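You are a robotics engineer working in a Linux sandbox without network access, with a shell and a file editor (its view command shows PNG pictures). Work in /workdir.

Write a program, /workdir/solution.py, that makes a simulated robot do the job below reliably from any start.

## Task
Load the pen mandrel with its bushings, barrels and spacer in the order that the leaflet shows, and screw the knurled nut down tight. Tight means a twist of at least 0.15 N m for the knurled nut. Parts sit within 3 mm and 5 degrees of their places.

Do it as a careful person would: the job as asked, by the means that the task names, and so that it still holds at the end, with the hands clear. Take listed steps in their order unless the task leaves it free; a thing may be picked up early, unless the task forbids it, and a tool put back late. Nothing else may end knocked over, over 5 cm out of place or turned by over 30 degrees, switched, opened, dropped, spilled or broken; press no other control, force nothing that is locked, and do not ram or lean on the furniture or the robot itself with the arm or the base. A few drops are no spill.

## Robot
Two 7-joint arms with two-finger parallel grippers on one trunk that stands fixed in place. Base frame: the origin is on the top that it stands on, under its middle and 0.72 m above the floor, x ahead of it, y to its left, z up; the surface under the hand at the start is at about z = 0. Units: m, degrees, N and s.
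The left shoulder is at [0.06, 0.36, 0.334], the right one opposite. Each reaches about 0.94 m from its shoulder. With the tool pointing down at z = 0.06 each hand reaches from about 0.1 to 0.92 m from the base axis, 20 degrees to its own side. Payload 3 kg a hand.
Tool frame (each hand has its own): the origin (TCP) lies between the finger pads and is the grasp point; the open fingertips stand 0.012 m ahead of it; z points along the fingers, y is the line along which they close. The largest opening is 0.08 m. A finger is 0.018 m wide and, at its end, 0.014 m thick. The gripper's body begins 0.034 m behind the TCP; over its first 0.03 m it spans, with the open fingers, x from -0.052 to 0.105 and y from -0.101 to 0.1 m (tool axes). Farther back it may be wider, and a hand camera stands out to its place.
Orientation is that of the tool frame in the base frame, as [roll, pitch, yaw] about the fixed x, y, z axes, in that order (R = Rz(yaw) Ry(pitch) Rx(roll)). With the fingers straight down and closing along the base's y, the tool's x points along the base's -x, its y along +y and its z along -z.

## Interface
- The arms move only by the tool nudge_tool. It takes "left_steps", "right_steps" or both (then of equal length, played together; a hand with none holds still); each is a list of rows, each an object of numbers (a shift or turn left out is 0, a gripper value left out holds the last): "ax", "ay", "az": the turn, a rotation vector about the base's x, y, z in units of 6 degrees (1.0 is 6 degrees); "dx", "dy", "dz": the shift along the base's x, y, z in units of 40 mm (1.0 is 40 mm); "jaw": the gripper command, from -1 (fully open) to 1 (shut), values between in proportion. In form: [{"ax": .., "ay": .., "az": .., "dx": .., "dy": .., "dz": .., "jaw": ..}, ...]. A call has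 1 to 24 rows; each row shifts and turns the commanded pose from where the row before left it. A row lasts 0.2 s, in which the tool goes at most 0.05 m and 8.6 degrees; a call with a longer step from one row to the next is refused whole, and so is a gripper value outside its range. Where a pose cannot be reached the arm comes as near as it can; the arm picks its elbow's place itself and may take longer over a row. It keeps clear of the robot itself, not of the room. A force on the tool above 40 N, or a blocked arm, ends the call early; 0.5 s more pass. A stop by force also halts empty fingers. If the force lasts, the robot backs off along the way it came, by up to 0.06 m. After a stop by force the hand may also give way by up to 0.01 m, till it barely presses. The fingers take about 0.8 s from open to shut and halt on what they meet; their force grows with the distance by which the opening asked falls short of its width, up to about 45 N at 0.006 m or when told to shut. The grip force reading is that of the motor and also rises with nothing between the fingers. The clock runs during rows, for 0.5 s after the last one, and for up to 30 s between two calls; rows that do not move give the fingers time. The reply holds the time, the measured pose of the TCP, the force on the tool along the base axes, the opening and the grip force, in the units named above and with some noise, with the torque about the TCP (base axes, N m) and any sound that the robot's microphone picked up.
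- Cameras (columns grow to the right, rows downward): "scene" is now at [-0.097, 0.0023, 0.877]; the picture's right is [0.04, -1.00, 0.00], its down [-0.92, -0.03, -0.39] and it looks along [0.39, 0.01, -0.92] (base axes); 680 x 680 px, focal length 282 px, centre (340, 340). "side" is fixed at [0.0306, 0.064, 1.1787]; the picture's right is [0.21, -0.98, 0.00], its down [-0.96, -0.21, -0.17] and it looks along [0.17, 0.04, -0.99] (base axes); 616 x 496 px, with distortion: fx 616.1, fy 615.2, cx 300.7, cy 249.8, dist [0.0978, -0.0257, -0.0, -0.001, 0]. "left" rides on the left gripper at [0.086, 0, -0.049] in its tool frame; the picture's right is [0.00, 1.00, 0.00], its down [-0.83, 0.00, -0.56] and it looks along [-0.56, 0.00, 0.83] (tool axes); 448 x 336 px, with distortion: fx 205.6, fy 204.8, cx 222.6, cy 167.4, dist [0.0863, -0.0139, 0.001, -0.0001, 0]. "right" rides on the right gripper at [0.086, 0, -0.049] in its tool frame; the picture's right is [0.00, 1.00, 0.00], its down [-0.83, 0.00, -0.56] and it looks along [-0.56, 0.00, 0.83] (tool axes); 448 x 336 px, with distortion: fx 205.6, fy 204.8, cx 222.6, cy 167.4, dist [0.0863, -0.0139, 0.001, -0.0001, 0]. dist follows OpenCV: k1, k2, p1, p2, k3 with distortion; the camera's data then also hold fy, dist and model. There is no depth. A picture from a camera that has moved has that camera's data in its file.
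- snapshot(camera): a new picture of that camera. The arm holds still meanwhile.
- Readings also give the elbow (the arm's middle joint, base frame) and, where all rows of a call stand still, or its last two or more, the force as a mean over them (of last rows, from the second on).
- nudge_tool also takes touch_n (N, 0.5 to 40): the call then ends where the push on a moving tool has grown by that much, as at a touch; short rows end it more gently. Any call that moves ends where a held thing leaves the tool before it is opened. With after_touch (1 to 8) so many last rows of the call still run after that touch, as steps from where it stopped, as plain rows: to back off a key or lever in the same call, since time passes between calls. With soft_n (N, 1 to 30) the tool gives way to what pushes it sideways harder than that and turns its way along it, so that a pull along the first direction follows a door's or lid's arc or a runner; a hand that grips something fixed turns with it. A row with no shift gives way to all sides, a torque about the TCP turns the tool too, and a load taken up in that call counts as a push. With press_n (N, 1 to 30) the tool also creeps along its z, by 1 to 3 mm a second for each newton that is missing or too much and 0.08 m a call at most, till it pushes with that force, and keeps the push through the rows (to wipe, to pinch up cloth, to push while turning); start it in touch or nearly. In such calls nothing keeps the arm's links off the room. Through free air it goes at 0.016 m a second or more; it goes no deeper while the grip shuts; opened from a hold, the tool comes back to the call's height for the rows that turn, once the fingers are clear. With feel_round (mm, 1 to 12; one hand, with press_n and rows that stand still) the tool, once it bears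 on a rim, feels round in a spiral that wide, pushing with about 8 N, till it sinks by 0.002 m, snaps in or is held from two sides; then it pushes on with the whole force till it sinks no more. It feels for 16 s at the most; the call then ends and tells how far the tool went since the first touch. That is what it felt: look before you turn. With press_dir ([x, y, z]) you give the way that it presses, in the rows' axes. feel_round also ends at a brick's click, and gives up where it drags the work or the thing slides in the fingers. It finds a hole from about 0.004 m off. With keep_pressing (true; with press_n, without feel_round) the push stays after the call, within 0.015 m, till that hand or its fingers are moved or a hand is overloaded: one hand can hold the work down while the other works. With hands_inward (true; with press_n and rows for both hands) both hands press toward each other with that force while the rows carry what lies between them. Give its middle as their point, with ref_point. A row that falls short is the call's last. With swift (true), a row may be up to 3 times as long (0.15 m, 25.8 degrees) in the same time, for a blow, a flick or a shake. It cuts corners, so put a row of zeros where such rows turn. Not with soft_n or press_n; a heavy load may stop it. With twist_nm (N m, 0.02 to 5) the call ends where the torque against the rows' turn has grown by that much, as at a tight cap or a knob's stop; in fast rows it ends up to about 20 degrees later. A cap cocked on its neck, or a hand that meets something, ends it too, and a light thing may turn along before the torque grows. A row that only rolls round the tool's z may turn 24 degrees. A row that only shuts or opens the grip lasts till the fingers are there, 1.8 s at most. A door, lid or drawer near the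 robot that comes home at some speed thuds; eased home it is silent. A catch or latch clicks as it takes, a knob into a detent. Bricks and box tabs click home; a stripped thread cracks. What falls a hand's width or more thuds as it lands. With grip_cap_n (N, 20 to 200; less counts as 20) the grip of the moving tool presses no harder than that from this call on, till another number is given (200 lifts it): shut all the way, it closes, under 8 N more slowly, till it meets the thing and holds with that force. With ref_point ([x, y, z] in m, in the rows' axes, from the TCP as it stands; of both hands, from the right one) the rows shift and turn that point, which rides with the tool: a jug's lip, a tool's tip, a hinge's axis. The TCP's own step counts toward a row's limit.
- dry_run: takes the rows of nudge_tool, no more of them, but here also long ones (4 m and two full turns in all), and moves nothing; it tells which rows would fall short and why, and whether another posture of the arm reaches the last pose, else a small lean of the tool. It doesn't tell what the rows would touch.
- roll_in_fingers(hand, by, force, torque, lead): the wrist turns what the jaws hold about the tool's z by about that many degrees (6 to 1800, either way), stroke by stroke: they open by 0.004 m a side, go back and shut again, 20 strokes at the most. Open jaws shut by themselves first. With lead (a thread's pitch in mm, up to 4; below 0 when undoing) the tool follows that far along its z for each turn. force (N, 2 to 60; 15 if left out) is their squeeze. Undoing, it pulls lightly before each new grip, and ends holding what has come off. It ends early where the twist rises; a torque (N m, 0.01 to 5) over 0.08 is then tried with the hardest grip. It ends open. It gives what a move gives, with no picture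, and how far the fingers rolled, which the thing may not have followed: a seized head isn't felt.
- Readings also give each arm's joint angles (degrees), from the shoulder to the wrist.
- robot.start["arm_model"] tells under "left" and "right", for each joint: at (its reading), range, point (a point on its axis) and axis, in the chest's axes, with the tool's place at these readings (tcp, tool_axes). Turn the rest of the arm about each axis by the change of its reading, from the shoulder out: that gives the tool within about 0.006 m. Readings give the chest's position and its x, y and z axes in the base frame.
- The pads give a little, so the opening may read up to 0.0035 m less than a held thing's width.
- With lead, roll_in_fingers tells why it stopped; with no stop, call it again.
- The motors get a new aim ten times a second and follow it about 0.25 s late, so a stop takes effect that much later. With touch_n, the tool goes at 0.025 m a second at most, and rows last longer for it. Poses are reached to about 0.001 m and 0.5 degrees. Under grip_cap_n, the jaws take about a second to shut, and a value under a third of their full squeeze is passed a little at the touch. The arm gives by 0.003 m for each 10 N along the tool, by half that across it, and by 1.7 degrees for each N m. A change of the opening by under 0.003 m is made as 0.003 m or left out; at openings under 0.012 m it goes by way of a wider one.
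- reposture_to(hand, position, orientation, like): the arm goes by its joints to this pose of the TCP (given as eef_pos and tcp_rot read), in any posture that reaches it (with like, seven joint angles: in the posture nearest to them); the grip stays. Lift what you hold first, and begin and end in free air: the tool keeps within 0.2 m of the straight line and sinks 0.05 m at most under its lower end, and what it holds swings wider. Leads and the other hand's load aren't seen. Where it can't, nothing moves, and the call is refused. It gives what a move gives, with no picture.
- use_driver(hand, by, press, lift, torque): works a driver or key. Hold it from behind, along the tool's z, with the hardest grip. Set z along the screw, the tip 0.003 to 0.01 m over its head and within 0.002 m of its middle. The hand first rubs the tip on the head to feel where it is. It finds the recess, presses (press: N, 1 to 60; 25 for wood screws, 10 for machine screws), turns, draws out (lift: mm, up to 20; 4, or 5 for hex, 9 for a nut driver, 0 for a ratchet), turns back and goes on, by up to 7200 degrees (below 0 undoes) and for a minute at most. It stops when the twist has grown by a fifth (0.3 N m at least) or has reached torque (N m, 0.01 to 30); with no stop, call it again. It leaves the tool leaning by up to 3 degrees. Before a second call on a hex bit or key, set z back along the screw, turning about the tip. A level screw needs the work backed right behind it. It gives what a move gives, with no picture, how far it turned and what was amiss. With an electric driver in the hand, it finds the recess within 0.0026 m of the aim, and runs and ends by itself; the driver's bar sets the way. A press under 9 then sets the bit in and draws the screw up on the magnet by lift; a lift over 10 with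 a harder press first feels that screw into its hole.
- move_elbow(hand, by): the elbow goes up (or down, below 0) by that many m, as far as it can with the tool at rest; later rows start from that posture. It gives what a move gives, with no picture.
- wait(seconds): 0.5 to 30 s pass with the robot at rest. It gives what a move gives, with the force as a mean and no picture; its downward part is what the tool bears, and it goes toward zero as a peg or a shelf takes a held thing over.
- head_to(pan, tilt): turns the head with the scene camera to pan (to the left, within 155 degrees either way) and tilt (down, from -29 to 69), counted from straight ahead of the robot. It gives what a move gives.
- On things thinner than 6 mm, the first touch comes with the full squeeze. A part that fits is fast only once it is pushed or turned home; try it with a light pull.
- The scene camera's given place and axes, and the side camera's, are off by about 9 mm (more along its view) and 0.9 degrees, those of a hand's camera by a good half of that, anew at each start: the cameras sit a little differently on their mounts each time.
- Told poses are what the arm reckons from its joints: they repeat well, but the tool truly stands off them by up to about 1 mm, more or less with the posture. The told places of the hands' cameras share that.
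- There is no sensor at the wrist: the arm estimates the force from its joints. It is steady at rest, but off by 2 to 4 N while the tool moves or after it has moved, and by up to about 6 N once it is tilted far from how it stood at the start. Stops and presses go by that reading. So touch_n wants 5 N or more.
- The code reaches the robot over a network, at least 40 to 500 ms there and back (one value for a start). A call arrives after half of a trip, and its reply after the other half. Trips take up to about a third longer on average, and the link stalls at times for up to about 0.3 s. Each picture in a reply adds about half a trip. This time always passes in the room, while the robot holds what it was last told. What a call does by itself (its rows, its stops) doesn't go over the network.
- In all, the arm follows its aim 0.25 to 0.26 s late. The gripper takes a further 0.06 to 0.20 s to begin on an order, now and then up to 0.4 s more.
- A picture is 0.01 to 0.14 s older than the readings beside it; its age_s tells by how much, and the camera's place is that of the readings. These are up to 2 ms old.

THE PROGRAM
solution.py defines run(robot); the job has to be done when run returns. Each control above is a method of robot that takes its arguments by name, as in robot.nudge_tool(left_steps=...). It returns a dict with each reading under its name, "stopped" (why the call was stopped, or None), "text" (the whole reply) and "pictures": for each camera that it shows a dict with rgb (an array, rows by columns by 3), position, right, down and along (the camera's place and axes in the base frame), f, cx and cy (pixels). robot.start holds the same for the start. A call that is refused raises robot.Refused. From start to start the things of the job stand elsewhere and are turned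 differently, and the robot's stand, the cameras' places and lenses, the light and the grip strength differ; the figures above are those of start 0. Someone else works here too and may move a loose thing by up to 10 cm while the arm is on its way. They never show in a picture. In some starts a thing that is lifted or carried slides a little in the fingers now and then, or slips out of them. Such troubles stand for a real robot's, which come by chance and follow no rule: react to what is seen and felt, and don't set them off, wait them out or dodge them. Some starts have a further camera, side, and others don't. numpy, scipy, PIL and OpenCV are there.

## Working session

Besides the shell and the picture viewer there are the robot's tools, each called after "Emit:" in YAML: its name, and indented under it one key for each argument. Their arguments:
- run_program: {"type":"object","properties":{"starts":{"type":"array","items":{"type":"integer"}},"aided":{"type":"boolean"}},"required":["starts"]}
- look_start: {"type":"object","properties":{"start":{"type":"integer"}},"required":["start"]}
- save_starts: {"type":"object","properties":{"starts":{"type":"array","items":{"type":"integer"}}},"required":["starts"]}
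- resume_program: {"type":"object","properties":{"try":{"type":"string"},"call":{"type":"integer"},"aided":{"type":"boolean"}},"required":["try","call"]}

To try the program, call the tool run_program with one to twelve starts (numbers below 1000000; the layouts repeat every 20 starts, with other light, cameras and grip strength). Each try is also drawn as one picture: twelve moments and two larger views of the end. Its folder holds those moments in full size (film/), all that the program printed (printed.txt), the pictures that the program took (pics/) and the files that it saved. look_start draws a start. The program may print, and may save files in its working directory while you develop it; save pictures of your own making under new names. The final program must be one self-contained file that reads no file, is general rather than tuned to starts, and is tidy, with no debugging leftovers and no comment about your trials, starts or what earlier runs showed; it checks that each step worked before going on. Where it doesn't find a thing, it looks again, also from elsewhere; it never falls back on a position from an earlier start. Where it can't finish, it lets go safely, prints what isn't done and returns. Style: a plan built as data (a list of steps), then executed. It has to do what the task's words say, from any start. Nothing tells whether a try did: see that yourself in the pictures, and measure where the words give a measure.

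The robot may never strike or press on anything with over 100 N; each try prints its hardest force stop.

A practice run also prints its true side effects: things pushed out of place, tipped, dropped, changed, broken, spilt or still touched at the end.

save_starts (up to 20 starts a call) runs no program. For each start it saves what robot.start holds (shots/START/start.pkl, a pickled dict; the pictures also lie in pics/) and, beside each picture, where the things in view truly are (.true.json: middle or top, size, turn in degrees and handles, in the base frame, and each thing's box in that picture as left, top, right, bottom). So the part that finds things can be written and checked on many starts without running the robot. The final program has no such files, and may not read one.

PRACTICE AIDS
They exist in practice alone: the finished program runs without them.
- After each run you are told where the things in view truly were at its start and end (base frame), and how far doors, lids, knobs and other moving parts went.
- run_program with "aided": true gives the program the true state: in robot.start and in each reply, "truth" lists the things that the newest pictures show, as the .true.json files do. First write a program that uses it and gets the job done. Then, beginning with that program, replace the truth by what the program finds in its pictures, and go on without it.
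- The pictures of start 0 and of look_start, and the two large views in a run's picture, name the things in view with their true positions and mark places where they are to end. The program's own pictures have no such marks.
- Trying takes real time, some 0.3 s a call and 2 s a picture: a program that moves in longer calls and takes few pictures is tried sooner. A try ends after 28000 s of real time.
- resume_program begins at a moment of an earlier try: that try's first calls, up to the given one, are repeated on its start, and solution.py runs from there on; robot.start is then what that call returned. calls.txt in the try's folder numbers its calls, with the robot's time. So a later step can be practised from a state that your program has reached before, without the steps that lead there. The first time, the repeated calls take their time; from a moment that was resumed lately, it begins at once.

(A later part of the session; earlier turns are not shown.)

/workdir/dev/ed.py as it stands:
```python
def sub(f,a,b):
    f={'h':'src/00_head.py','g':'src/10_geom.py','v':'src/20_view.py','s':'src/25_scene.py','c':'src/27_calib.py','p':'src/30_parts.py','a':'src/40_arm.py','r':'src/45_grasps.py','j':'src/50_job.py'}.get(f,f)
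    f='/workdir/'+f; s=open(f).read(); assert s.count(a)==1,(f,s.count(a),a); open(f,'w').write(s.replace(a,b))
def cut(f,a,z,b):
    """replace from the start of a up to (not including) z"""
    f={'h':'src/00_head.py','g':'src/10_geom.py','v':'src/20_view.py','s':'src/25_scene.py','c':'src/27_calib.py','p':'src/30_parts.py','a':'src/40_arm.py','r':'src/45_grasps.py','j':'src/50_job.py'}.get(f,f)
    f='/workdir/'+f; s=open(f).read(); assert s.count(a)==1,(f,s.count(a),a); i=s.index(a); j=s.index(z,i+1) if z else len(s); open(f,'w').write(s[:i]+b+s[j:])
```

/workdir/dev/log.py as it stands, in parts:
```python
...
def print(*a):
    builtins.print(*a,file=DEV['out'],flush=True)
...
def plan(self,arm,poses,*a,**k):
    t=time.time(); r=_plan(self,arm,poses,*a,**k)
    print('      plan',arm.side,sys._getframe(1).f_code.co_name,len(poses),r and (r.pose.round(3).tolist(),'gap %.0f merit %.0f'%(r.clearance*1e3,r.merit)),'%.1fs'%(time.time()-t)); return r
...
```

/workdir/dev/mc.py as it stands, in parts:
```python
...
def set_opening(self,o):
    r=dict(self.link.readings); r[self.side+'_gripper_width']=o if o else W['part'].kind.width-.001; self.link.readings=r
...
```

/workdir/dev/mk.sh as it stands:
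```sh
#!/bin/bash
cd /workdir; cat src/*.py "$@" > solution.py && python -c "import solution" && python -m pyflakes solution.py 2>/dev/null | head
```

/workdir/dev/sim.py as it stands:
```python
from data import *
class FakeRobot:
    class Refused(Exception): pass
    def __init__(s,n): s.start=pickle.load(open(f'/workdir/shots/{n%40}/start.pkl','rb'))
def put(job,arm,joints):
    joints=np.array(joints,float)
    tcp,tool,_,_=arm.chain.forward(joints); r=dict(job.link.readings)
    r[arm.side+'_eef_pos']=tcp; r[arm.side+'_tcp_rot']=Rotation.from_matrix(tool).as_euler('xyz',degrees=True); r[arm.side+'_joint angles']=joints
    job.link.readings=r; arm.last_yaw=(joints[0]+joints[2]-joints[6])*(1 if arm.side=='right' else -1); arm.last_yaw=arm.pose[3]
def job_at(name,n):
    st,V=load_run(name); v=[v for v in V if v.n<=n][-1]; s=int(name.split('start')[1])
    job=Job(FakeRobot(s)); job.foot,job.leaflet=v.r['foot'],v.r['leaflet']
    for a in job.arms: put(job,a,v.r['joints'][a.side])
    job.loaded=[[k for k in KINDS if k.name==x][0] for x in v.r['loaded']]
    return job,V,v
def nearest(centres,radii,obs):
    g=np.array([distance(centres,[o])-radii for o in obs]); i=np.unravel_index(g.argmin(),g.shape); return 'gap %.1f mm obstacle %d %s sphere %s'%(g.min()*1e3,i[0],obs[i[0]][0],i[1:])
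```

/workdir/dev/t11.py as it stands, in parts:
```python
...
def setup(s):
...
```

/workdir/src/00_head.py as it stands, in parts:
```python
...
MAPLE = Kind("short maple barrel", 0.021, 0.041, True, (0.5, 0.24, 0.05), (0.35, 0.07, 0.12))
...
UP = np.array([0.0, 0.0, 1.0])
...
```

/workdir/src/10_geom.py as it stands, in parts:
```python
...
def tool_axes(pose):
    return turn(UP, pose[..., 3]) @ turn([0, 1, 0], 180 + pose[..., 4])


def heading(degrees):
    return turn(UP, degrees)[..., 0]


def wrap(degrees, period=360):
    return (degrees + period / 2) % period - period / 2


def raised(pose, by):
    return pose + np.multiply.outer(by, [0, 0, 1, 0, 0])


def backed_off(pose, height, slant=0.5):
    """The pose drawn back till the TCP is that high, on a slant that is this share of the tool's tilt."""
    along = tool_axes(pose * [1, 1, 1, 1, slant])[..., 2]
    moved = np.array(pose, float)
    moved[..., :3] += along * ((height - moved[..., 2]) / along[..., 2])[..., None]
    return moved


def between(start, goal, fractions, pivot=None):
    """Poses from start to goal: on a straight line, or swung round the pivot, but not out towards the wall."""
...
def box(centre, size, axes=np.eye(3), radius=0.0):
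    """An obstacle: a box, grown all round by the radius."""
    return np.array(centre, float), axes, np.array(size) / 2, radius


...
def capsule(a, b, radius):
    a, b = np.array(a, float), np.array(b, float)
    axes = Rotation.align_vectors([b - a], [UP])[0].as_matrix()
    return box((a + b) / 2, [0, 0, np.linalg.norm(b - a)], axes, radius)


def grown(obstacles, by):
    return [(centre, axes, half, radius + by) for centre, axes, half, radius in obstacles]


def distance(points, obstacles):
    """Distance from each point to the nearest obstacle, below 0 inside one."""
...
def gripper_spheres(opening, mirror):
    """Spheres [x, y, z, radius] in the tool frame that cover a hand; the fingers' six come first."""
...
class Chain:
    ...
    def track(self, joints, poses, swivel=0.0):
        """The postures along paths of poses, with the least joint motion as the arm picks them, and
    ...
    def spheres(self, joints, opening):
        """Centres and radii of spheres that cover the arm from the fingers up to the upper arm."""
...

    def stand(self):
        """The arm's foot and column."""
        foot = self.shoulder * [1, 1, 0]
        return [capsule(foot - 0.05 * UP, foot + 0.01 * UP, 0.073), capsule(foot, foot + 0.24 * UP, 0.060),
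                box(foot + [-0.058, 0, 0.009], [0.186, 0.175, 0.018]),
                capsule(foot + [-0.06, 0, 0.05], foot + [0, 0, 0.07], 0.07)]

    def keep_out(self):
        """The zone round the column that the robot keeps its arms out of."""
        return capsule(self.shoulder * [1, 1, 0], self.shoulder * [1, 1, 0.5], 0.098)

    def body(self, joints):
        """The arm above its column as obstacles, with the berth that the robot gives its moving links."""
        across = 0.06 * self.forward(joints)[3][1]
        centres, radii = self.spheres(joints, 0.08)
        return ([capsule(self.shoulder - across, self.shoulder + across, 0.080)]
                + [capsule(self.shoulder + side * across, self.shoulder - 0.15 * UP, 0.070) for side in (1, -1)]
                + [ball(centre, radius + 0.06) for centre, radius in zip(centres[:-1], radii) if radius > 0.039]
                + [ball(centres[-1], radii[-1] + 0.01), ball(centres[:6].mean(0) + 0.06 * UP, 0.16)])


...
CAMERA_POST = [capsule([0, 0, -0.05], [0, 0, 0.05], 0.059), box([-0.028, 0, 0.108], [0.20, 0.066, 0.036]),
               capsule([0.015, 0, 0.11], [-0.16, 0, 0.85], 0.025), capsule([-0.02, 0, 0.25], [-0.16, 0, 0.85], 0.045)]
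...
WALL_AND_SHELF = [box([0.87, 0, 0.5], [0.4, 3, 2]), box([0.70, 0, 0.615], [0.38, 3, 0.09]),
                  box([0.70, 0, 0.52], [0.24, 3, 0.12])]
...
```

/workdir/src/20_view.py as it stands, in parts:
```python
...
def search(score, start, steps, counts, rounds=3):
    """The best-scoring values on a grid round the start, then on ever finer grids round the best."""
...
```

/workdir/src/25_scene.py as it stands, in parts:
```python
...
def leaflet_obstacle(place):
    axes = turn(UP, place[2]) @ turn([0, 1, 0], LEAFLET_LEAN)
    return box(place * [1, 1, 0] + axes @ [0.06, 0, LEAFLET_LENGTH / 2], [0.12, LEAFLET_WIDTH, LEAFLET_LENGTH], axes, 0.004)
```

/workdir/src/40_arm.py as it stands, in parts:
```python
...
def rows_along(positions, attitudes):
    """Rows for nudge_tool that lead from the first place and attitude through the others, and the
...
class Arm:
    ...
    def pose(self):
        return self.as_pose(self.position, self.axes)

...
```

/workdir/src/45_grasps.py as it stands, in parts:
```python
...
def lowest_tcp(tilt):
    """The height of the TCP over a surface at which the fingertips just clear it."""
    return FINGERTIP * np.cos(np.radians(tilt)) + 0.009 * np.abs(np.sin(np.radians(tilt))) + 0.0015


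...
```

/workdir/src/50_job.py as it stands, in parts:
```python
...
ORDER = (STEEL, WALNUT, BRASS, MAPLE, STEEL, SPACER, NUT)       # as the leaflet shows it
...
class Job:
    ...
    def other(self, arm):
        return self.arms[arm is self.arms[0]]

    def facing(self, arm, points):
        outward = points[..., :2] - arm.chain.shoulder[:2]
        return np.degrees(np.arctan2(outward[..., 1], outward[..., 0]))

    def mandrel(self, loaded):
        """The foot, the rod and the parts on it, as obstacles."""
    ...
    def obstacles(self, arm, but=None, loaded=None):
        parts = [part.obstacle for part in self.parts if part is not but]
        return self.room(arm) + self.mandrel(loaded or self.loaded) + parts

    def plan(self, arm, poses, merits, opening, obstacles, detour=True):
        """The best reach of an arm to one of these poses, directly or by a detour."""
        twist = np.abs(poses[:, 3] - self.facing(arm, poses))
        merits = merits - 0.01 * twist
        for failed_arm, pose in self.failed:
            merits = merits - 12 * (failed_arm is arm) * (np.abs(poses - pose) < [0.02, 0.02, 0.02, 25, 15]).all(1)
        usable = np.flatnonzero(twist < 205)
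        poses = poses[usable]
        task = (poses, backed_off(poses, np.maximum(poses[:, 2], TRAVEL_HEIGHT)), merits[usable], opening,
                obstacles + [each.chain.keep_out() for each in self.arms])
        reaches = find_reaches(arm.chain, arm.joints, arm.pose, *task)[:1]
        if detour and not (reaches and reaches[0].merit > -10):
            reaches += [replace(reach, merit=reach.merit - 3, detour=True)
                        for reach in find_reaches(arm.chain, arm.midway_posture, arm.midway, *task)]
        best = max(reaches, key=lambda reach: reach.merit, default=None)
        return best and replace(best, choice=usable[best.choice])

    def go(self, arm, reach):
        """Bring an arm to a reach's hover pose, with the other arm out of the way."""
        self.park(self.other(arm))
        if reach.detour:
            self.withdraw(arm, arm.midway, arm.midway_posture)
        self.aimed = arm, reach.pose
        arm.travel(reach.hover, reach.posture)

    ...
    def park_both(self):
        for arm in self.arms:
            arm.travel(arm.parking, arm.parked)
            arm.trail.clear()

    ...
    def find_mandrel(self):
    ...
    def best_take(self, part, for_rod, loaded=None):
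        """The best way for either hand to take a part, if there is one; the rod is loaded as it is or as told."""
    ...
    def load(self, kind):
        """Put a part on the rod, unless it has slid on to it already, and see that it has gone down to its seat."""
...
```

```bash
cd /workdir && python dev/sum.py 034_start5 212 342 f | grep -v "wait\|withdraw\|repo\|PARTS" | cut -c1-130 | head -75; cd dev; python - <<'E'
from sim import *
for n in (226,275):
    job,V,v=job_at('034_start5',n+4)
    vs=[v for v in V if n-4<=v.n<=n+4]
    for v in vs: print(v.n,v.side,v.tcp,v.r['joints'][v.side])
E
```

```text
  212 nudg r load [201.2, 103.2, 255.3] [179.9, 5.2, -105.4] w 0.0289 t 467.3
212 right is_on_rod 27 ([0.198, 0.02, 0.157, 88.022, 0.0], gap 32 merit -1) 0.5s
  213 nudg r go [197.4, 19.2, 255.0] [-179.9, 0.0, -91.9] w 0.0289 t 469.1
  214 nudg r is_on_rod [197.4, 20.5, 254.6] [-179.9, -0.1, -92.0] w 0.0802 t 470.5
  215 nudg r is_on_rod [198.0, 19.1, 156.7] [-179.9, -0.1, -92.0] w 0.0802 t 471.9
215    outline 0.76
  217 nudg r is_on_rod [197.2, 19.3, 255.6] [-179.9, -0.1, -92.0] w 0.0802 t 473.6
217 STEP load the short maple barrel
217 right best_take 429 None 0.3s
217 left best_take 429 None 0.2s
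217 right best_take 13455 ([0.132, 0.262, 0.033, 130.8, -30.0], gap 3 merit -40) 4.1s
217 left best_take 13455 ([0.135, 0.258, 0.033, -25.2, 55.0], gap 5 merit -62) 3.0s
  218 nudg r go [170.6, 216.6, 254.8] [-179.8, 30.1, -49.0] w 0.0802 t 481.6
  221 nudg r pick [171.0, 216.7, 255.1] [-179.8, 30.1, -49.1] w 0.0399 t 485.9
  223 nudg r pick touch_n=12 [149.2, 241.9, 131.2] [-179.8, 30.1, -47.5] w 0.0399 t 492.4
  225 nudg r pick touch_n=12 [140.0, 253.5, 75.9] [-179.9, 30.1, -46.1] w 0.0399 t 496.3
  227 nudg r pick touch_n=12 [137.8, 256.3, 60.6] [-179.9, 30.0, -46.1] w 0.0399 t 499.1
227 Could not load the short maple barrel: the right hand ...: it fell short.
  229 nudg r rise [173.1, 218.6, 255.6] [-179.9, 30.1, -46.2] w 0.0399 t 503.7
229 right best_take 429 None 0.4s
229 left best_take 429 None 0.5s
229 right best_take 13455 ([0.132, 0.262, 0.033, 125.968, -30.0], gap 4 merit -53) 5.9s
229 left best_take 13455 ([0.135, 0.259, 0.033, -22.032, 55.0], gap 4 merit -67) 6.5s
  231 nudg r go [166.6, 213.3, 255.6] [-180.0, 30.1, -54.0] w 0.0399 t 511.0
  232 nudg r pick [166.6, 213.3, 255.5] [-180.0, 30.1, -54.0] w 0.0399 t 511.8
  234 nudg r pick touch_n=12 [147.3, 240.6, 131.4] [179.9, 30.1, -51.9] w 0.0399 t 518.4
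  236 nudg r pick touch_n=12 [138.8, 252.2, 75.9] [179.8, 30.0, -53.4] w 0.0399 t 522.1
  238 nudg r pick touch_n=12 [135.4, 256.1, 57.5] [179.8, 30.0, -53.3] w 0.0399 t 524.9
238 Could not load the short maple barrel: the right hand ...: it fell short.
  240 nudg r rise [166.6, 213.9, 253.8] [-180.0, 30.2, -53.5] w 0.0399 t 529.6
240 right best_take 429 None 0.6s
240 left best_take 429 None 0.5s
240 right best_take 13455 ([0.135, 0.258, 0.033, 100.528, -30.0], gap 4 merit -62) 2.6s
240 left best_take 13455 ([0.135, 0.258, 0.033, -23.472, 55.0], gap 5 merit -64) 3.8s
  242 nudg r go [145.1, 200.6, 255.0] [180.0, 30.2, -79.5] w 0.0399 t 537.3
  244 nudg r pick [145.2, 199.7, 254.9] [180.0, 30.2, -79.5] w 0.0399 t 539.3
  246 nudg r pick touch_n=12 [139.2, 232.8, 131.2] [180.0, 30.2, -79.4] w 0.0399 t 545.8
  248 nudg r pick touch_n=12 [137.0, 247.7, 76.0] [-180.0, 30.0, -78.5] w 0.0399 t 549.6
  250 nudg r pick touch_n=12 [135.9, 251.8, 59.3] [-180.0, 30.0, -78.4] w 0.0399 t 552.0
250 Could not load the short maple barrel: the right hand ...: it fell short.
  252 nudg r rise [146.2, 200.4, 254.8] [179.9, 30.1, -78.5] w 0.0399 t 556.6
252 right best_take 429 None 0.2s
252 left best_take 429 None 0.2s
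252 right best_take 13455 ([0.135, 0.259, 0.033, 125.728, -30.0], gap 5 merit -63) 3.6s
252 left best_take 13455 ([0.135, 0.259, 0.033, -22.272, 55.0], gap 4 merit -67) 3.8s
  254 nudg r go [169.7, 210.4, 255.0] [-179.8, 29.9, -54.2] w 0.0399 t 564.1
  256 nudg r pick [169.6, 210.3, 254.6] [-179.8, 30.0, -54.3] w 0.0399 t 566.0
  258 nudg r pick touch_n=12 [150.4, 237.1, 131.1] [-179.8, 29.9, -54.3] w 0.0399 t 572.5
  260 nudg r pick touch_n=12 [142.1, 249.4, 75.9] [-179.9, 29.9, -53.3] w 0.0399 t 576.7
  262 nudg r pick touch_n=12 [136.0, 257.0, 41.7] [-179.9, 29.9, -53.2] w 0.0399 t 580.2
262 Could not load the short maple barrel: the right hand ...: it fell short.
  264 nudg r rise [170.3, 211.3, 254.0] [179.6, 30.0, -53.3] w 0.0399 t 584.8
264 right best_take 429 None 0.3s
264 left best_take 429 None 0.2s
264 right best_take 13455 ([0.135, 0.259, 0.033, -23.04, 55.0], gap 4 merit -66) 4.3s
264 left best_take 13455 ([0.135, 0.259, 0.033, -23.04, 55.0], gap 4 merit -66) 5.1s
  269 nudg l go [240.6, 213.9, 255.0] [179.8, -55.2, 156.9] w 0.0802 t 601.6
  270 nudg l pick [240.7, 214.0, 255.0] [179.9, -55.1, 156.9] w 0.0399 t 602.9
  272 nudg l pick touch_n=12 [179.8, 237.9, 130.8] [-179.8, -55.0, 154.8] w 0.0399 t 609.9
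  274 nudg l pick touch_n=12 [154.9, 251.9, 75.9] [-179.7, -54.7, 160.5] w 0.0399 t 614.0
  276 nudg l pick touch_n=12 [143.3, 255.9, 52.4] [-179.7, -54.9, 158.9] w 0.0399 t 616.9
276 Could not load the short maple barrel: the left hand ...: it fell short.
  278 nudg l rise [240.9, 218.6, 255.1] [179.9, -54.8, 159.2] w 0.0399 t 621.5
278 right best_take 429 None 0.2s
278 left best_take 429 None 0.1s
278 right best_take 13455 ([0.133, 0.26, 0.033, 133.92, -30.0], gap 4 merit -82) 3.4s
278 left best_take 13455 None 2.1s
  282 nudg r go [174.7, 217.0, 254.7] [-179.7, 30.0, -46.0] w 0.0399 t 636.4
  283 nudg r pick [174.7, 217.0, 255.0] [-179.7, 30.0, -46.1] w 0.0399 t 637.2
  285 nudg r pick touch_n=12 [153.5, 240.1, 130.9] [-179.7, 30.0, -46.1] w 0.0399 t 643.8
  287 nudg r pick touch_n=12 [142.9, 250.8, 75.3] [-179.9, 29.9, -47.2] w 0.0399 t 647.8
  289 nudg r pick touch_n=12 [137.4, 257.2, 44.8] [-179.9, 29.9, -47.1] w 0.0399 t 650.9
289 Could not load the short maple barrel: the right hand ...: it fell short.
  291 nudg r rise [174.8, 215.6, 254.5] [-179.9, 29.9, -47.2] w 0.0399 t 655.6
291 right best_take 429 None 0.2s
222 right [0.171 0.217 0.255] [ 42.    7.8  34.3 127.7  37.9  33.7 -85.3]
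224 right [0.149 0.242 0.131] [ 46.8  27.6  34.  124.7  34.4  17.5 -88.8]
226 right [0.14  0.254 0.076] [ 47.8  37.6  33.9 121.1  29.2  12.3 -88.6]
230 right [0.173 0.219 0.256] [ 36.6   9.2  39.2 126.4  35.4  35.5 -86.4]
271 left [0.241 0.214 0.255] [  5.1 -12.6  26.8 146.4  10.  100.3   1.8]
273 left [0.18  0.238 0.131] [  7.   -2.   29.3 161.2  10.1  75.4   3. ]
275 left [0.155 0.252 0.076] [  5.6   7.9  27.1 165.7   9.9  61.    5.7]
279 left [0.241 0.219 0.255] [  5.3 -13.3  25.1 147.2  10.6 100.    2.4]
```

```bash
cd /workdir && cat > dev/probe4.py <<'E'
np.set_printoptions(precision=4,suppress=True,linewidth=200)
import time
def dry(job,arm,way,n=8):
    poses=np.concatenate([between(a,b,np.linspace(0,1,n+1)[1:]) for a,b in zip([arm.pose,*way],way)])
    rows,_=rows_along(np.vstack([arm.aim[0],poses[:,:3]]),np.concatenate([arm.aim[1][None],tool_axes(poses)]))
    t=time.time(); r=job.link.robot.dry_run(**{arm.side+'_steps':rows}); return r,time.time()-t
def run(robot):
    job=Job(robot); job.park_both(); job.find_mandrel()
    L,R=job.arms
    r=job.plan(R,np.array([[0.171,0.217,0.255,130.8,-30]]),0,.04,job.obstacles(R)); job.go(R,r); R.set_opening(.04); print(R.joints)
    for goal in ([0.132,0.262,0.033,130.8,-30],[0.15,0.24,0.033,130.8,-30],[0.128,0.266,0.033,130.8,0],[0.10,0.30,0.1,130.8,-30]):
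        r,t=dry(job,R,[np.array(goal)],16); print({k:v for k,v in r.items() if k not in('truth',)},t)
E
dev/mk.sh dev/probe4.py
```

```text
(no output)
```

Emit:
run_program:
  starts: [5]
  aided: true

```text
start 5: the program ran to its end; ended at 18 s after 14 calls; force stops 0; side effects: none; picture: runs/035_start5/film.png
truly, at the start (base frame, m): steel bushing middle [0.129, 0.038, 0.007], turned 110.0 degrees; long walnut barrel middle [0.071, -0.074, 0.027], turned -78.0 degrees; brass bushing middle [0.167, 0.192, 0.006], turned 44.0 degrees; short maple barrel middle [0.128, 0.266, 0.021], turned -136.0 degrees; steel bushing middle [0.212, -0.09, 0.007], turned -24.0 degrees; mandrel spacer middle [0.141, -0.132, 0.006], turned 166.0 degrees; knurled nut middle [0.136, -0.034, 0.007], turned 163.0 degrees; pen mandrel leaflet middle [0.53, 0.228, 0.133], turned -84.0 degrees; cherry turning square middle [0.605, 0.13, 0.62], turned -94.0 degrees; ash turning square middle [0.605, -0.12, 0.62], turned -85.0 degrees; oak turning square middle [0.605, 0.05, 0.62], turned -91.0 degrees; cedar turning square middle [0.605, -0.04, 0.62], turned -88.0 degrees
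truly, at the end (base frame, m): steel bushing middle [0.129, 0.038, 0.007], turned 110.0 degrees; long walnut barrel middle [0.071, -0.074, 0.027], turned -78.0 degrees; brass bushing middle [0.167, 0.192, 0.006], turned 44.0 degrees; short maple barrel middle [0.128, 0.266, 0.021], turned -136.0 degrees; steel bushing middle [0.212, -0.09, 0.007], turned -24.0 degrees; mandrel spacer middle [0.141, -0.132, 0.006], turned 166.0 degrees; knurled nut middle [0.136, -0.034, 0.007], turned 163.0 degrees; pen mandrel leaflet middle [0.53, 0.228, 0.133], turned -84.0 degrees
[ 67.8   6.7   7.9 127.   42.6  36.  -88.1]
{'stopped': None, 'text': "right hand would fall short: row 15, 16 (row 15: the arm would meet the robot's body; short by 0.012 m and 0.0 degrees; no clear posture reaches the last pose from here; it does with the tool turned by [2.0, 14.0, 5.0] degrees about the base axes)", 'right hand would fall short': "row 15, 16 (row 15: the arm would meet the robot's body; short by 0.012 m and 0.0 degrees; no clear posture reaches the last pose from here; it does with the tool turned by [2.0, 14.0, 5.0] degrees about the base axes)", 'pictures': {}} 0.2202455997467041
{'stopped': None, 'text': 'every row is in reach', 'every row is in reach': '', 'pictures': {}} 0.19920706748962402
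{'stopped': None, 'text': 'right hand would fall short: row 10, 11, 12, 13, 14, 15, 16 (row 10: the arm would meet the other arm; short by 0.005 m and 1.0 degrees; no clear posture reaches the last pose from here)', 'right hand would fall short': 'row 10, 11, 12, 13, 14, 15, 16 (row 10: the arm would meet the other arm; short by 0.005 m and 1.0 degrees; no clear posture reaches the last pose from here)', 'pictures': {}} 0.21017241477966309
{'stopped': None, 'text': "right hand would fall short: row 10, 11, 12, 13, 14, 15, 16 (row 10: the arm would meet the robot's body; short by 0.009 m and 0.0 degrees; no clear posture reaches the last pose from here)", 'right hand would fall short': "row 10, 11, 12, 13, 14, 15, 16 (row 10: the arm would meet the robot's body; short by 0.009 m and 0.0 degrees; no clear posture reaches the last pose from here)", 'pictures': {}} 0.18510055541992188
```

```bash
cd /workdir && cat > dev/probe4.py <<'E'
import time,pickle,re
def run(robot):
    job=Job(robot); job.park_both(); job.find_mandrel()
    L,R=job.arms; rng=np.random.default_rng(0); out=[]
    job.go(R,job.plan(R,R.midway[None]+[0,0,.03,0,0],0,.04,job.obstacles(R))); R.set_opening(.04)
    for i in range(1500):
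        if i==1200: R.set_opening(.0)
        which=['other','other','own','post'][i%4]
        c=np.array({'other':[.06,.36,0],'own':[.06,-.36,0],'post':[0.02,0,0]}[which])
        a={'other':rng.uniform(-110,20),'own':rng.uniform(-20,100),'post':rng.uniform(-100,100)}[which]
        tilt=rng.uniform(-35,60); face=job.facing(R,c+.13*heading(a))
        yaw=(a if tilt>0 else a+180)+rng.uniform(-70,70); yaw=face+wrap(yaw-face)
        z=rng.choice([.016,.033,.045]); d=np.linspace(.22,.073,22) if which!='post' else np.linspace(.19,.022,22)
        poses=np.array([[*(c+r*heading(a))[:2],z,yaw,tilt] for r in d]); top=raised(poses[0],.2)
        poses=np.vstack([(R.pose+top)/2,top,poses])
        rows,_=rows_along(np.vstack([R.aim[0],poses[:,:3]]),np.concatenate([R.aim[1][None],tool_axes(poses)]))
        try: t=robot.dry_run(right_steps=rows)['text']
        except robot.Refused as e: t='refused'
        out.append((which,poses,t,R.opening,R.joints))
    pickle.dump(out,open('dry.pkl','wb'))
E
dev/mk.sh dev/probe4.py
```

```text
(no output)
```

Emit:
run_program:
  starts: [7]
  aided: true

```text
start 7: the program ran to its end; ended at 104 s after 1511 calls; force stops 0; side effects: none; picture: runs/036_start7/film.png
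truly, at the start (base frame, m): steel bushing middle [0.374, 0.218, 0.007], turned -140.0 degrees; long walnut barrel middle [0.23, 0.013, 0.027], turned -115.0 degrees; brass bushing middle [0.364, 0.334, 0.006], turned 136.0 degrees; short maple barrel middle [0.271, 0.347, 0.021], turned 56.0 degrees; steel bushing middle [0.26, -0.162, 0.007], turned 63.0 degrees; mandrel spacer middle [0.156, 0.151, 0.006], turned -21.0 degrees; knurled nut middle [0.362, 0.118, 0.007], turned 58.0 degrees; oak turning square middle [0.655, 0.1, 0.62], turned -91.0 degrees; cherry turning square middle [0.655, 0.18, 0.62], turned -94.0 degrees
truly, at the end (base frame, m): steel bushing middle [0.374, 0.218, 0.007], turned -140.0 degrees; long walnut barrel middle [0.23, 0.013, 0.027], turned -115.0 degrees; brass bushing middle [0.364, 0.334, 0.006], turned 136.0 degrees; short maple barrel middle [0.271, 0.347, 0.021], turned 56.0 degrees; steel bushing middle [0.26, -0.162, 0.007], turned 63.0 degrees; mandrel spacer middle [0.156, 0.151, 0.006], turned -21.0 degrees; knurled nut middle [0.362, 0.118, 0.007], turned 58.0 degrees; pen mandrel leaflet middle [0.551, 0.236, 0.133], turned -88.0 degrees
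```

```bash
cd /workdir/dev && cat > t20.py <<'E'
from sim import *
import re,collections
D=pickle.load(open('../runs/036_start7/dry.pkl','rb')); C=collections.Counter(); B=[]
for which,poses,t,op,j in D:
    m=re.search(r'\(row (\d+): ([^;]*);(?: short by ([\d.]+) m)?',t)
    why=m.group(2) if m else t[:30]; row=int(m.group(1)) if m else 99
    C[which,why,row>3]+=1
    if m and row>3: B.append((which,why,poses[row-2],poses[row-1],op,float(m.group(3) or 0),j))
for k in sorted(C): print(k,C[k])
pickle.dump(B,open('dryB.pkl','wb'))
job=Job(FakeRobot(7)); L,R=job.arms
def hand(pose,op):
    h=gripper_spheres(op,-1); return pose[:3]+h[:,:3]@tool_axes(pose).T,h[:,3]
for key,obs in ((('other',"the arm would meet the robot's body"),L.chain.stand()),(('own',"the arm would meet the robot's body"),R.chain.stand()),(('post',"the arm would meet the robot's body"),CAMERA_POST),(('other',"the arm would meet the other arm"),L.chain.body(L.parked))):
    g=[];g2=[]
    for which,why,ok,bad,op,sh,j in B:
        if (which,why)==key:
            c,r=hand((ok+bad)/2,op); g.append((distance(c,obs)-r).min()); g2.append((distance(c,obs+[L.chain.keep_out(),R.chain.keep_out()])-r).min())
    if g: print(key,len(g),np.percentile(g,[0,5,25,50,75,95,100])*1e3,np.percentile(g2,[0,5,25,50,75,95,100])*1e3)
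E
python t20.py
```

```text
('other', 'joint 2, 5 at its end (1 is at the shoulder)', False) 2
('other', 'joint 5 at its end (1 is at the shoulder)', False) 5
('other', 'joint 5 at its end (1 is at the shoulder)', True) 1
('other', 'joint 7 at its end (1 is at the shoulder)', False) 1
('other', 'the arm is stretched', False) 52
('other', 'the arm would meet the other arm', False) 103
('other', 'the arm would meet the other arm', True) 69
('other', "the arm would meet the robot's body", False) 164
('other', "the arm would meet the robot's body", True) 353
('own', 'joint 1, 4, 7 at its end (1 is at the shoulder)', True) 1
('own', 'joint 2, 4 at its end (1 is at the shoulder)', False) 63
('own', 'joint 2, 4, 7 at its end (1 is at the shoulder)', False) 3
('own', 'joint 2, 7 at its end (1 is at the shoulder)', False) 5
('own', 'joint 4 at its end (1 is at the shoulder)', True) 67
('own', 'joint 4, 7 at its end (1 is at the shoulder)', False) 2
('own', 'joint 4, 7 at its end (1 is at the shoulder)', True) 20
('own', "the arm would meet the robot's body", False) 64
('own', "the arm would meet the robot's body", True) 150
('post', 'joint 1, 2 at its end (1 is at the shoulder)', True) 1
('post', 'joint 2, 4 at its end (1 is at the shoulder)', False) 51
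('post', 'joint 4 at its end (1 is at the shoulder)', False) 16
('post', 'joint 7 at its end (1 is at the shoulder)', False) 2
('post', 'the arm would meet the other arm', False) 94
('post', "the arm would meet the robot's body", False) 55
('post', "the arm would meet the robot's body", True) 156
('other', "the arm would meet the robot's body") 353 [ 3.45  24.691 31.353 34.23  36.819 40.832 50.233] [-6.345 -2.972  0.411  3.307  5.737  8.565 28.814]
('own', "the arm would meet the robot's body") 150 [  5.634  20.891  31.585  34.801  37.871  44.553 107.382] [-11.368  -4.918  -0.881   2.46    5.804  15.827  82.235]
('post', "the arm would meet the robot's body") 156 [-37.72  -34.733 -29.487 -23.526 -15.147  -1.092  45.563] [-37.72  -34.733 -29.487 -23.526 -15.147  -1.738  45.563]
('other', 'the arm would meet the other arm') 69 [-15.898 -10.887  25.678  39.48   58.634  70.781  72.649] [-15.898 -10.887   0.768   4.651   9.584  13.191  17.303]
```

```bash
cd /workdir/dev && cat > t21.py <<'E'
from sim import *
import re
D=pickle.load(open('../runs/036_start7/dry.pkl','rb'))
job=Job(FakeRobot(7)); L,R=job.arms; S=[]
for which,poses,t,op,j in D:
    m=re.search(r'\(row (\d+): ([^;]*);(?: short by ([\d.]+) m)?',t)
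    if m and int(m.group(1))>3 and 'meet' in m.group(2):
        row=int(m.group(1)); put(job,R,j); s=R.pose; s[3]=-(-49)
        path=np.vstack([between(s,poses[1],np.linspace(0,1,20)),between(poses[1],poses[2],np.linspace(0,1,6)),poses[3:row-1],[(poses[row-2]+poses[row-1])/2]*2])
        J,sp=R.chain.track(np.array(j),path)
        if sp[-1]>-60: S.append((which,'other' in m.group(2),path[-1],op,R.chain.spheres(J[-1],op)))
pickle.dump(S,open('dryS.pkl','wb')); print(len(S))
E
python t21.py; cat > t22.py <<'E'
from sim import *
S=pickle.load(open('dryS.pkl','rb')); job=Job(FakeRobot(7)); L,R=job.arms
import collections
groups={'finger':range(0,6),'body':range(6,24),'back':range(24,28),'cam':range(28,31),'wrist':range(31,37),'arm':range(37,47)}
gi=np.zeros(49,int)+5
for k,(n,g) in enumerate(groups.items()): gi[list(g)]=k
for which in('other','own'):
  sh=(L if which=='other' else R).chain.shoulder; obs=(L if which=='other' else R).chain.stand()
  for oth in(False,True):
    T=collections.defaultdict(list)
    for w,o,pose,op,(c,r) in S:
        if w==which and o==oth:
            g=(distance(c,obs+(L.chain.body(L.parked)[:3] if oth else []))-r)[:45]; i=g.argmin(); T[list(groups)[gi[i]]].append((g[i]*1e3,c[i,2]*1e3,(np.linalg.norm((c[i]-sh)[:2])-r[i])*1e3,np.degrees(np.arctan2(*(c[i]-sh)[1::-1]))))
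    for k,v in T.items():
        v=np.array(v); print(which,oth,k,len(v),'gap',np.percentile(v[:,0],[5,25,50,75,95]).round(),'z',np.percentile(v[:,1],[5,50,95]).round(),'rad',np.percentile(v[:,2],[5,25,50,75,95]).round())
        if len(v)>60:
            for lo in range(-110,110,20):
                m=(v[:,3]>=lo)&(v[:,3]<lo+20)
                if m.sum()>4: print('     az',lo,m.sum(),np.percentile(v[m,2],[10,50,90]).round())
E
python t22.py
```

```text
725
other False finger 76 gap [14. 25. 30. 34. 38.] z [13. 30. 43.] rad [ 99. 104. 111. 119. 126.]
     az -90 20 [106. 116. 120.]
     az -70 32 [104. 119. 126.]
     az -50 10 [ 99. 104. 109.]
     az -30 9 [100. 103. 104.]
other False body 100 gap [30. 32. 34. 36. 38.] z [ 54.  81. 100.] rad [ 99. 101. 103. 105. 108.]
     az -110 8 [ 99. 101. 103.]
     az -90 13 [101. 104. 106.]
     az -70 21 [ 99. 103. 107.]
     az -50 30 [101. 104. 106.]
     az -30 10 [101. 102. 106.]
     az -10 13 [ 99. 102. 104.]
other False back 22 gap [29. 32. 35. 37. 41.] z [ 77.  97. 111.] rad [ 98. 100. 102. 104. 104.]
other False cam 87 gap [32. 35. 37. 39. 42.] z [ 90. 131. 156.] rad [ 94.  96.  98. 100. 102.]
     az -90 14 [ 95.  99. 101.]
     az -70 17 [ 96.  98. 101.]
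     az -50 21 [ 94.  99. 102.]
     az -30 20 [ 94.  98. 101.]
     az -10 10 [96. 98. 99.]
other False arm 68 gap [-13.   2.  13.  27.  34.] z [227. 252. 277.] rad [47. 62. 72. 84. 93.]
     az -70 16 [62. 80. 89.]
     az -50 32 [47. 68. 92.]
     az -30 16 [50. 71. 85.]
other True arm 60 gap [-49. -23. -16. -10.  -1.] z [239. 262. 310.] rad [ 44.  76.  94. 107. 120.]
other True wrist 9 gap [-15. -13. -10.  -8.  -5.] z [282. 283. 295.] rad [111. 117. 118. 119. 123.]
own False finger 50 gap [15. 24. 32. 35. 40.] z [14. 31. 43.] rad [ 94. 103. 108. 116. 128.]
own False body 29 gap [27. 33. 34. 36. 39.] z [45. 68. 87.] rad [ 96. 102. 104. 107. 109.]
own False cam 47 gap [31. 35. 36. 38. 41.] z [107. 137. 153.] rad [ 92.  95.  97.  99. 102.]
own False arm 21 gap [-5. 14. 25. 34. 39.] z [243. 255. 268.] rad [55. 72. 84. 91. 99.]
own False back 1 gap [92. 92. 92. 92. 92.] z [84. 84. 84.] rad [161. 161. 161. 161. 161.]
```

```bash
cd /workdir/dev && python - <<'E'
from ed import *
cut('g','''    def stand(self):''','''    def body(self, joints):''','''    def stand(self, height=0.24):
        """The arm's foot and column."""
        foot = self.shoulder * [1, 1, 0]
        return [capsule(foot - 0.05 * UP, foot + 0.01 * UP, 0.073), capsule(foot, foot + height * UP, 0.060),
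                box(foot + [-0.058, 0, 0.009], [0.186, 0.175, 0.018]),
                capsule(foot + [-0.06, 0, 0.05], foot + [0, 0, 0.07], 0.07)]

    def keep_out(self):
        """The zone round the foot and the column that the robot keeps its hands out of."""
        return grown(self.stand(0.167), 0.033)

''')
sub('j','obstacles + [each.chain.keep_out() for each in self.arms])','obstacles + self.arms[0].chain.keep_out() + self.arms[1].chain.keep_out())')
E
cat > t23.py <<'E'
from sim import *
from t11 import setup
import collections
def why(job,part,arm,loaded=None,yaws=range(-180,180,15),tilts=range(-45,66,10),z=None,op=.04):
    obs=job.obstacles(arm,part,loaded); names=['post']*4+['wall']*3+['ownst']*4+['othst']*4
    ko=job.arms[0].chain.keep_out()+job.arms[1].chain.keep_out()
    groups={'f':range(0,6),'b':range(6,24),'k':range(24,28),'c':range(28,31),'w':range(31,37)}; gi={i:k for k,g in groups.items() for i in g}
    sets={'K':ko,'P':CAMERA_POST,'M':job.mandrel(loaded or job.loaded),'O':job.other(arm).chain.body(job.other(arm).parked),'L':[leaflet_obstacle(job.leaflet)]+WALL_AND_SHELF,'p':[p.obstacle for p in job.parts if p is not part]}
    print('     '+''.join('%8d'%t for t in tilts))
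    for y in yaws:
        row=''
        for t in tilts:
            pose=np.r_[part.centre[:2],max(z or 0,part.floor+lowest_tcp(t)),y,t]; h=gripper_spheres(op,arm.chain.mirror)
            way=between(backed_off(pose,.255),pose,np.linspace(0,1,13)); c=way[:,None,:3]+h[:,:3]@tool_axes(pose).T
            g={k:(distance(c,o)-h[:,3]).min(0) for k,o in sets.items() if o}; g['B']=np.r_[[1]*6,(c[-1,:,2]-h[:,3])[6:]]
            k=min(g,key=lambda k:g[k].min()); m=g[k].min()
            ok=m>-.006 and any(job.plan(arm,np.array([pose+[0,0,0,w,0] for w in(-360,0,360)]),0,op,grown(obs,-.009)) for _ in [0])
            row+='%8s'%('%s%s%d%s'%(k,gi[g[k].argmin()],m*1e3,'*' if ok else ' '))
        print('%5d'%y+row)
if __name__=='__main__':
    job=setup(5); part=[p for p in job.parts if p.kind is MAPLE][0]; job.parts=[part]; job.loaded=list(ORDER[:3])
    for arm in job.arms: print(arm.side); why(job,part,arm,z=.033,yaws=[-135,-120,-105,-90,-75,-60,-45,-30,-15,0,15,30,60,75,90,105,120,135,150,165,180,195])
    t=job.best_take(part,True); print(t and (t.arm.side,t.reach.pose,t.reach.clearance,t.reach.merit))
E
cd ..; python dev/t23.py
```

```text
left
          -45     -35     -25     -15      -5       5      15      25      35      45      55      65
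 -135  Kb-87   Kb-89   Kb-90   Kb-89   Kb-86   Kb-82   Kb-77   Kb-71   Kb-66   Kb-61   Kb-58   Kb-54 
 -120 Kb-100   Kb-96   Kb-92   Kb-87   Kb-74   Kb-65   Kb-58   Kb-50   Kb-44   Kb-38   Pw-74   Pw-94 
 -105 Kb-107  Kb-106   Kb-94   Kw-78   Kw-58   Kb-45   Kb-37   Kb-29   Kf-28   Kf-28   Kf-27   Pw-33 
  -90 Kw-118  Kw-113   Kw-90   Kw-68   Kc-51   Kc-45   Kc-41   Kc-34   Kf-28   Kf-28   Kf-27   Kf-27 
  -75 Kw-111   Kw-98   Kw-82   Kc-81   Kc-75   Kc-65   Kc-57   Kc-45   Kc-30   Kf-24   Mw-29   Mw-33 
  -60 Kw-129  Kw-116  Kc-110  Kc-107   Kc-94   Kc-81   Kc-67   Kc-51   Kc-34   Mw-23   Mw-35   Mw-36 
  -45 Kw-122  Kw-113  Kc-108  Kc-103   Kc-90   Kc-78   Kc-66   Kc-51   Kc-33   Kc-15   Mw-16   Mw-30 
  -30 Kb-110   Kw-92   Kc-84   Kc-80   Kc-71   Kc-61   Kc-54   Kc-43   Kc-29   Kc-13    Kf-8    Kf-8 
  -15 Kb-121  Kb-103   Kb-83   Kb-63   Kc-48   Kc-40   Kc-37   Kc-31   Kc-22   Kf-14   Kf-14   Kf-14 
    0 Kb-103  Kb-103   Kb-96   Kb-80   Kb-62   Kb-50   Kb-41   Kb-33   Kb-25   Kf-19   Kf-19   Kf-19 
   15  Kb-99   Kb-96   Kb-91   Kb-87   Kb-77   Kb-69   Kb-62   Kb-55   Kb-48   Kb-41   Kb-35   Kb-30 
   30  Kb-83   Kb-86   Kb-88   Kb-88   Kb-87   Kb-84   Kb-80   Kb-75   Kb-70   Kb-65   Kb-59   Kb-54 
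   60  Kb-38   Kb-44   Kb-50   Kb-58   Kb-65   Kb-74   Kb-87   Kb-92   Kb-96  Kb-100  Kb-101   Kb-98 
   75  Kf-28   Kf-28   Kb-29   Kb-37   Kb-45   Kb-58   Kb-77   Kb-94  Kb-106  Kb-107  Kb-113  Kb-117 
   90  Kf-28   Kf-28   Kf-28   Kf-28   Kk-31   Kk-40   Kb-59   Kb-78   Kb-99  Kb-117  Kb-117  Kb-118 
  105  Kf-24   Kf-24   Kf-24   Kf-24   Kk-34   Kk-44   Kw-59   Kw-82   Kw-97  Kb-105  Kb-115  Kb-114 
  120  Mw-23   Kf-18   Kf-18   Kk-21   Kk-33   Kk-45   Kw-63   Kw-91  Kw-116  Kw-129  Kw-127  Kw-127 
  135  Kf-12   Kf-12   Kf-12   Kk-21   Kk-33   Kk-45   Kw-62   Kw-90  Kw-113  Kw-122  Kw-120  Kw-124 
  150   Kf-8    Kf-7   Kk-11   Kk-22   Kk-33   Kk-44   Kw-57   Kw-80  Kw-103  Kw-118  Kb-119  Kb-120 
  165  Kf-14   Kf-14   Kf-13   Kk-21   Kk-30   Kw-48   Kw-71   Kw-92  Kw-111  Kb-121  Kb-123  Kb-123 
  180  Kf-19   Kb-25   Kb-33   Kb-41   Kb-50   Kb-62   Kb-80   Kb-96  Kb-103  Kb-103  Kb-109  Kb-113 
  195  Kb-41   Kb-48   Kb-55   Kb-62   Kb-69   Kb-77   Kb-87   Kb-91   Kb-96   Kb-99   Kb-98   Kb-95 
right
          -45     -35     -25     -15      -5       5      15      25      35      45      55      65
 -135 Ow-133   Kb-89   Kb-90   Kb-89   Ob-95   Ob-92   Kb-77   Kb-71   Kb-66   Kb-61   Kb-58   Kb-54 
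 -120 Kb-100   Kb-96   Kb-92   Ob-88  Ob-101   Ob-79   Kb-58   Kb-50   Kb-44   Kb-38   Pw-74   Pw-94 
 -105 Kb-107  Kb-106   Kb-94  Ob-105   Ob-98   Ob-66   Oc-44   Oc-45   Oc-28   Kf-28   Kf-27   Pw-33 
  -90 Kb-117  Ob-101  Ob-102  Ob-106   Ob-87   Ow-56   Oc-55   Oc-47   Kf-28   Kf-28   Kf-27   Kf-27 
  -75 Kb-105  Ob-101   Ob-99  Ob-101   Ow-91   Kc-65   Oc-66   Oc-49   Kc-30   Kf-24   Mw-29   Mw-33 
  -60 Kw-129  Ow-125  Ow-120  Ow-115   Ow-95   Oc-83   Oc-76   Kc-51   Kc-34   Mw-23   Mw-35   Mw-36 
  -45 Kw-122  Kw-113  Ow-115  Ow-127   Ow-97   Oc-93   Oc-82   Oc-52   Kc-33   Kc-15   Kf-13   Mw-17 
  -30 Kw-118  Ow-105  Ob-104  Ow-114   Ow-96   Oc-78   Oc-79   Oc-52   Kc-29   Kc-13    Kf-8    Kf-8 
  -15 Kb-121  Ow-115  Ow-114  Ob-105   Ow-93   Oc-66   Oc-70   Oc-50   Kc-22   Kf-14   Kf-14   Kf-14 
    0 Kb-103  Ow-108  Ow-109  Ow-109   Ow-88   Ow-55   Oc-59   Oc-48   Kb-25   Kf-19   Kf-19   Kf-19 
   15  Kb-99   Kb-96   Kb-91   Ob-94   Ow-99   Kb-69   Kb-62   Kb-55   Kb-48   Ow-44   Ow-39   Kb-30 
   30  Kb-83   Kb-86   Kb-88   Kb-88  Ow-107   Kb-84   Kb-80   Kb-75   Kb-70  Ow-107  Ow-115   Ow-86 
   60  Kb-38   Kb-44   Kb-50   Kb-58   Ow-83  Ow-106   Ob-88   Kb-92   Kb-96  Kb-100  Kb-101   Kb-98 
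   75  Kf-28   Kf-28   Kb-29   Ok-40   Ow-69  Ow-103  Ob-105   Kb-94  Kb-106  Kb-107  Kb-113  Kb-117 
   90  Kf-28   Kf-28   Kf-28   Ok-37   Ok-58   Ow-89  Ow-108  Ow-106  Kw-113  Kw-118  Kb-117  Kb-118 
  105  Kf-24   Kf-24   Kf-24   Ok-34   Ok-61   Ow-91  Ob-101   Ob-99  Ow-102  Kw-111  Kb-115  Kw-118 
  120  Mw-23   Kf-18   Kf-18   Ok-31   Ok-61   Ow-95  Ow-115  Ow-120  Ow-125  Kw-129  Kw-127  Kw-127 
  135  Kf-12   Kf-12   Kf-12   Ok-29   Ok-59   Ow-97  Ow-127  Ow-115  Kw-113  Kw-122  Kw-120  Kw-124 
  150   Kf-8    Kf-7   Kk-11   Ok-30   Ok-60   Ow-96  Ow-114  Ob-104  Ob-100  Kb-110  Kb-119  Kb-120 
  165  Kf-14   Kf-14   Kf-13   Ok-33   Ok-61   Ow-93  Ob-105  Ow-114  Ow-115  Kb-121  Kb-123  Kb-123 
  180  Kf-19   Kb-25   Kb-33   Kb-41   Ok-59   Ow-88  Ob-105  Ow-109  Ow-108  Kb-103  Kb-109  Kb-113 
  195  Ow-44   Kb-48   Kb-55   Kb-62   Kb-69   Ob-94   Ob-94   Kb-91   Kb-96   Kb-99   Kb-98   Kb-95 
None
```

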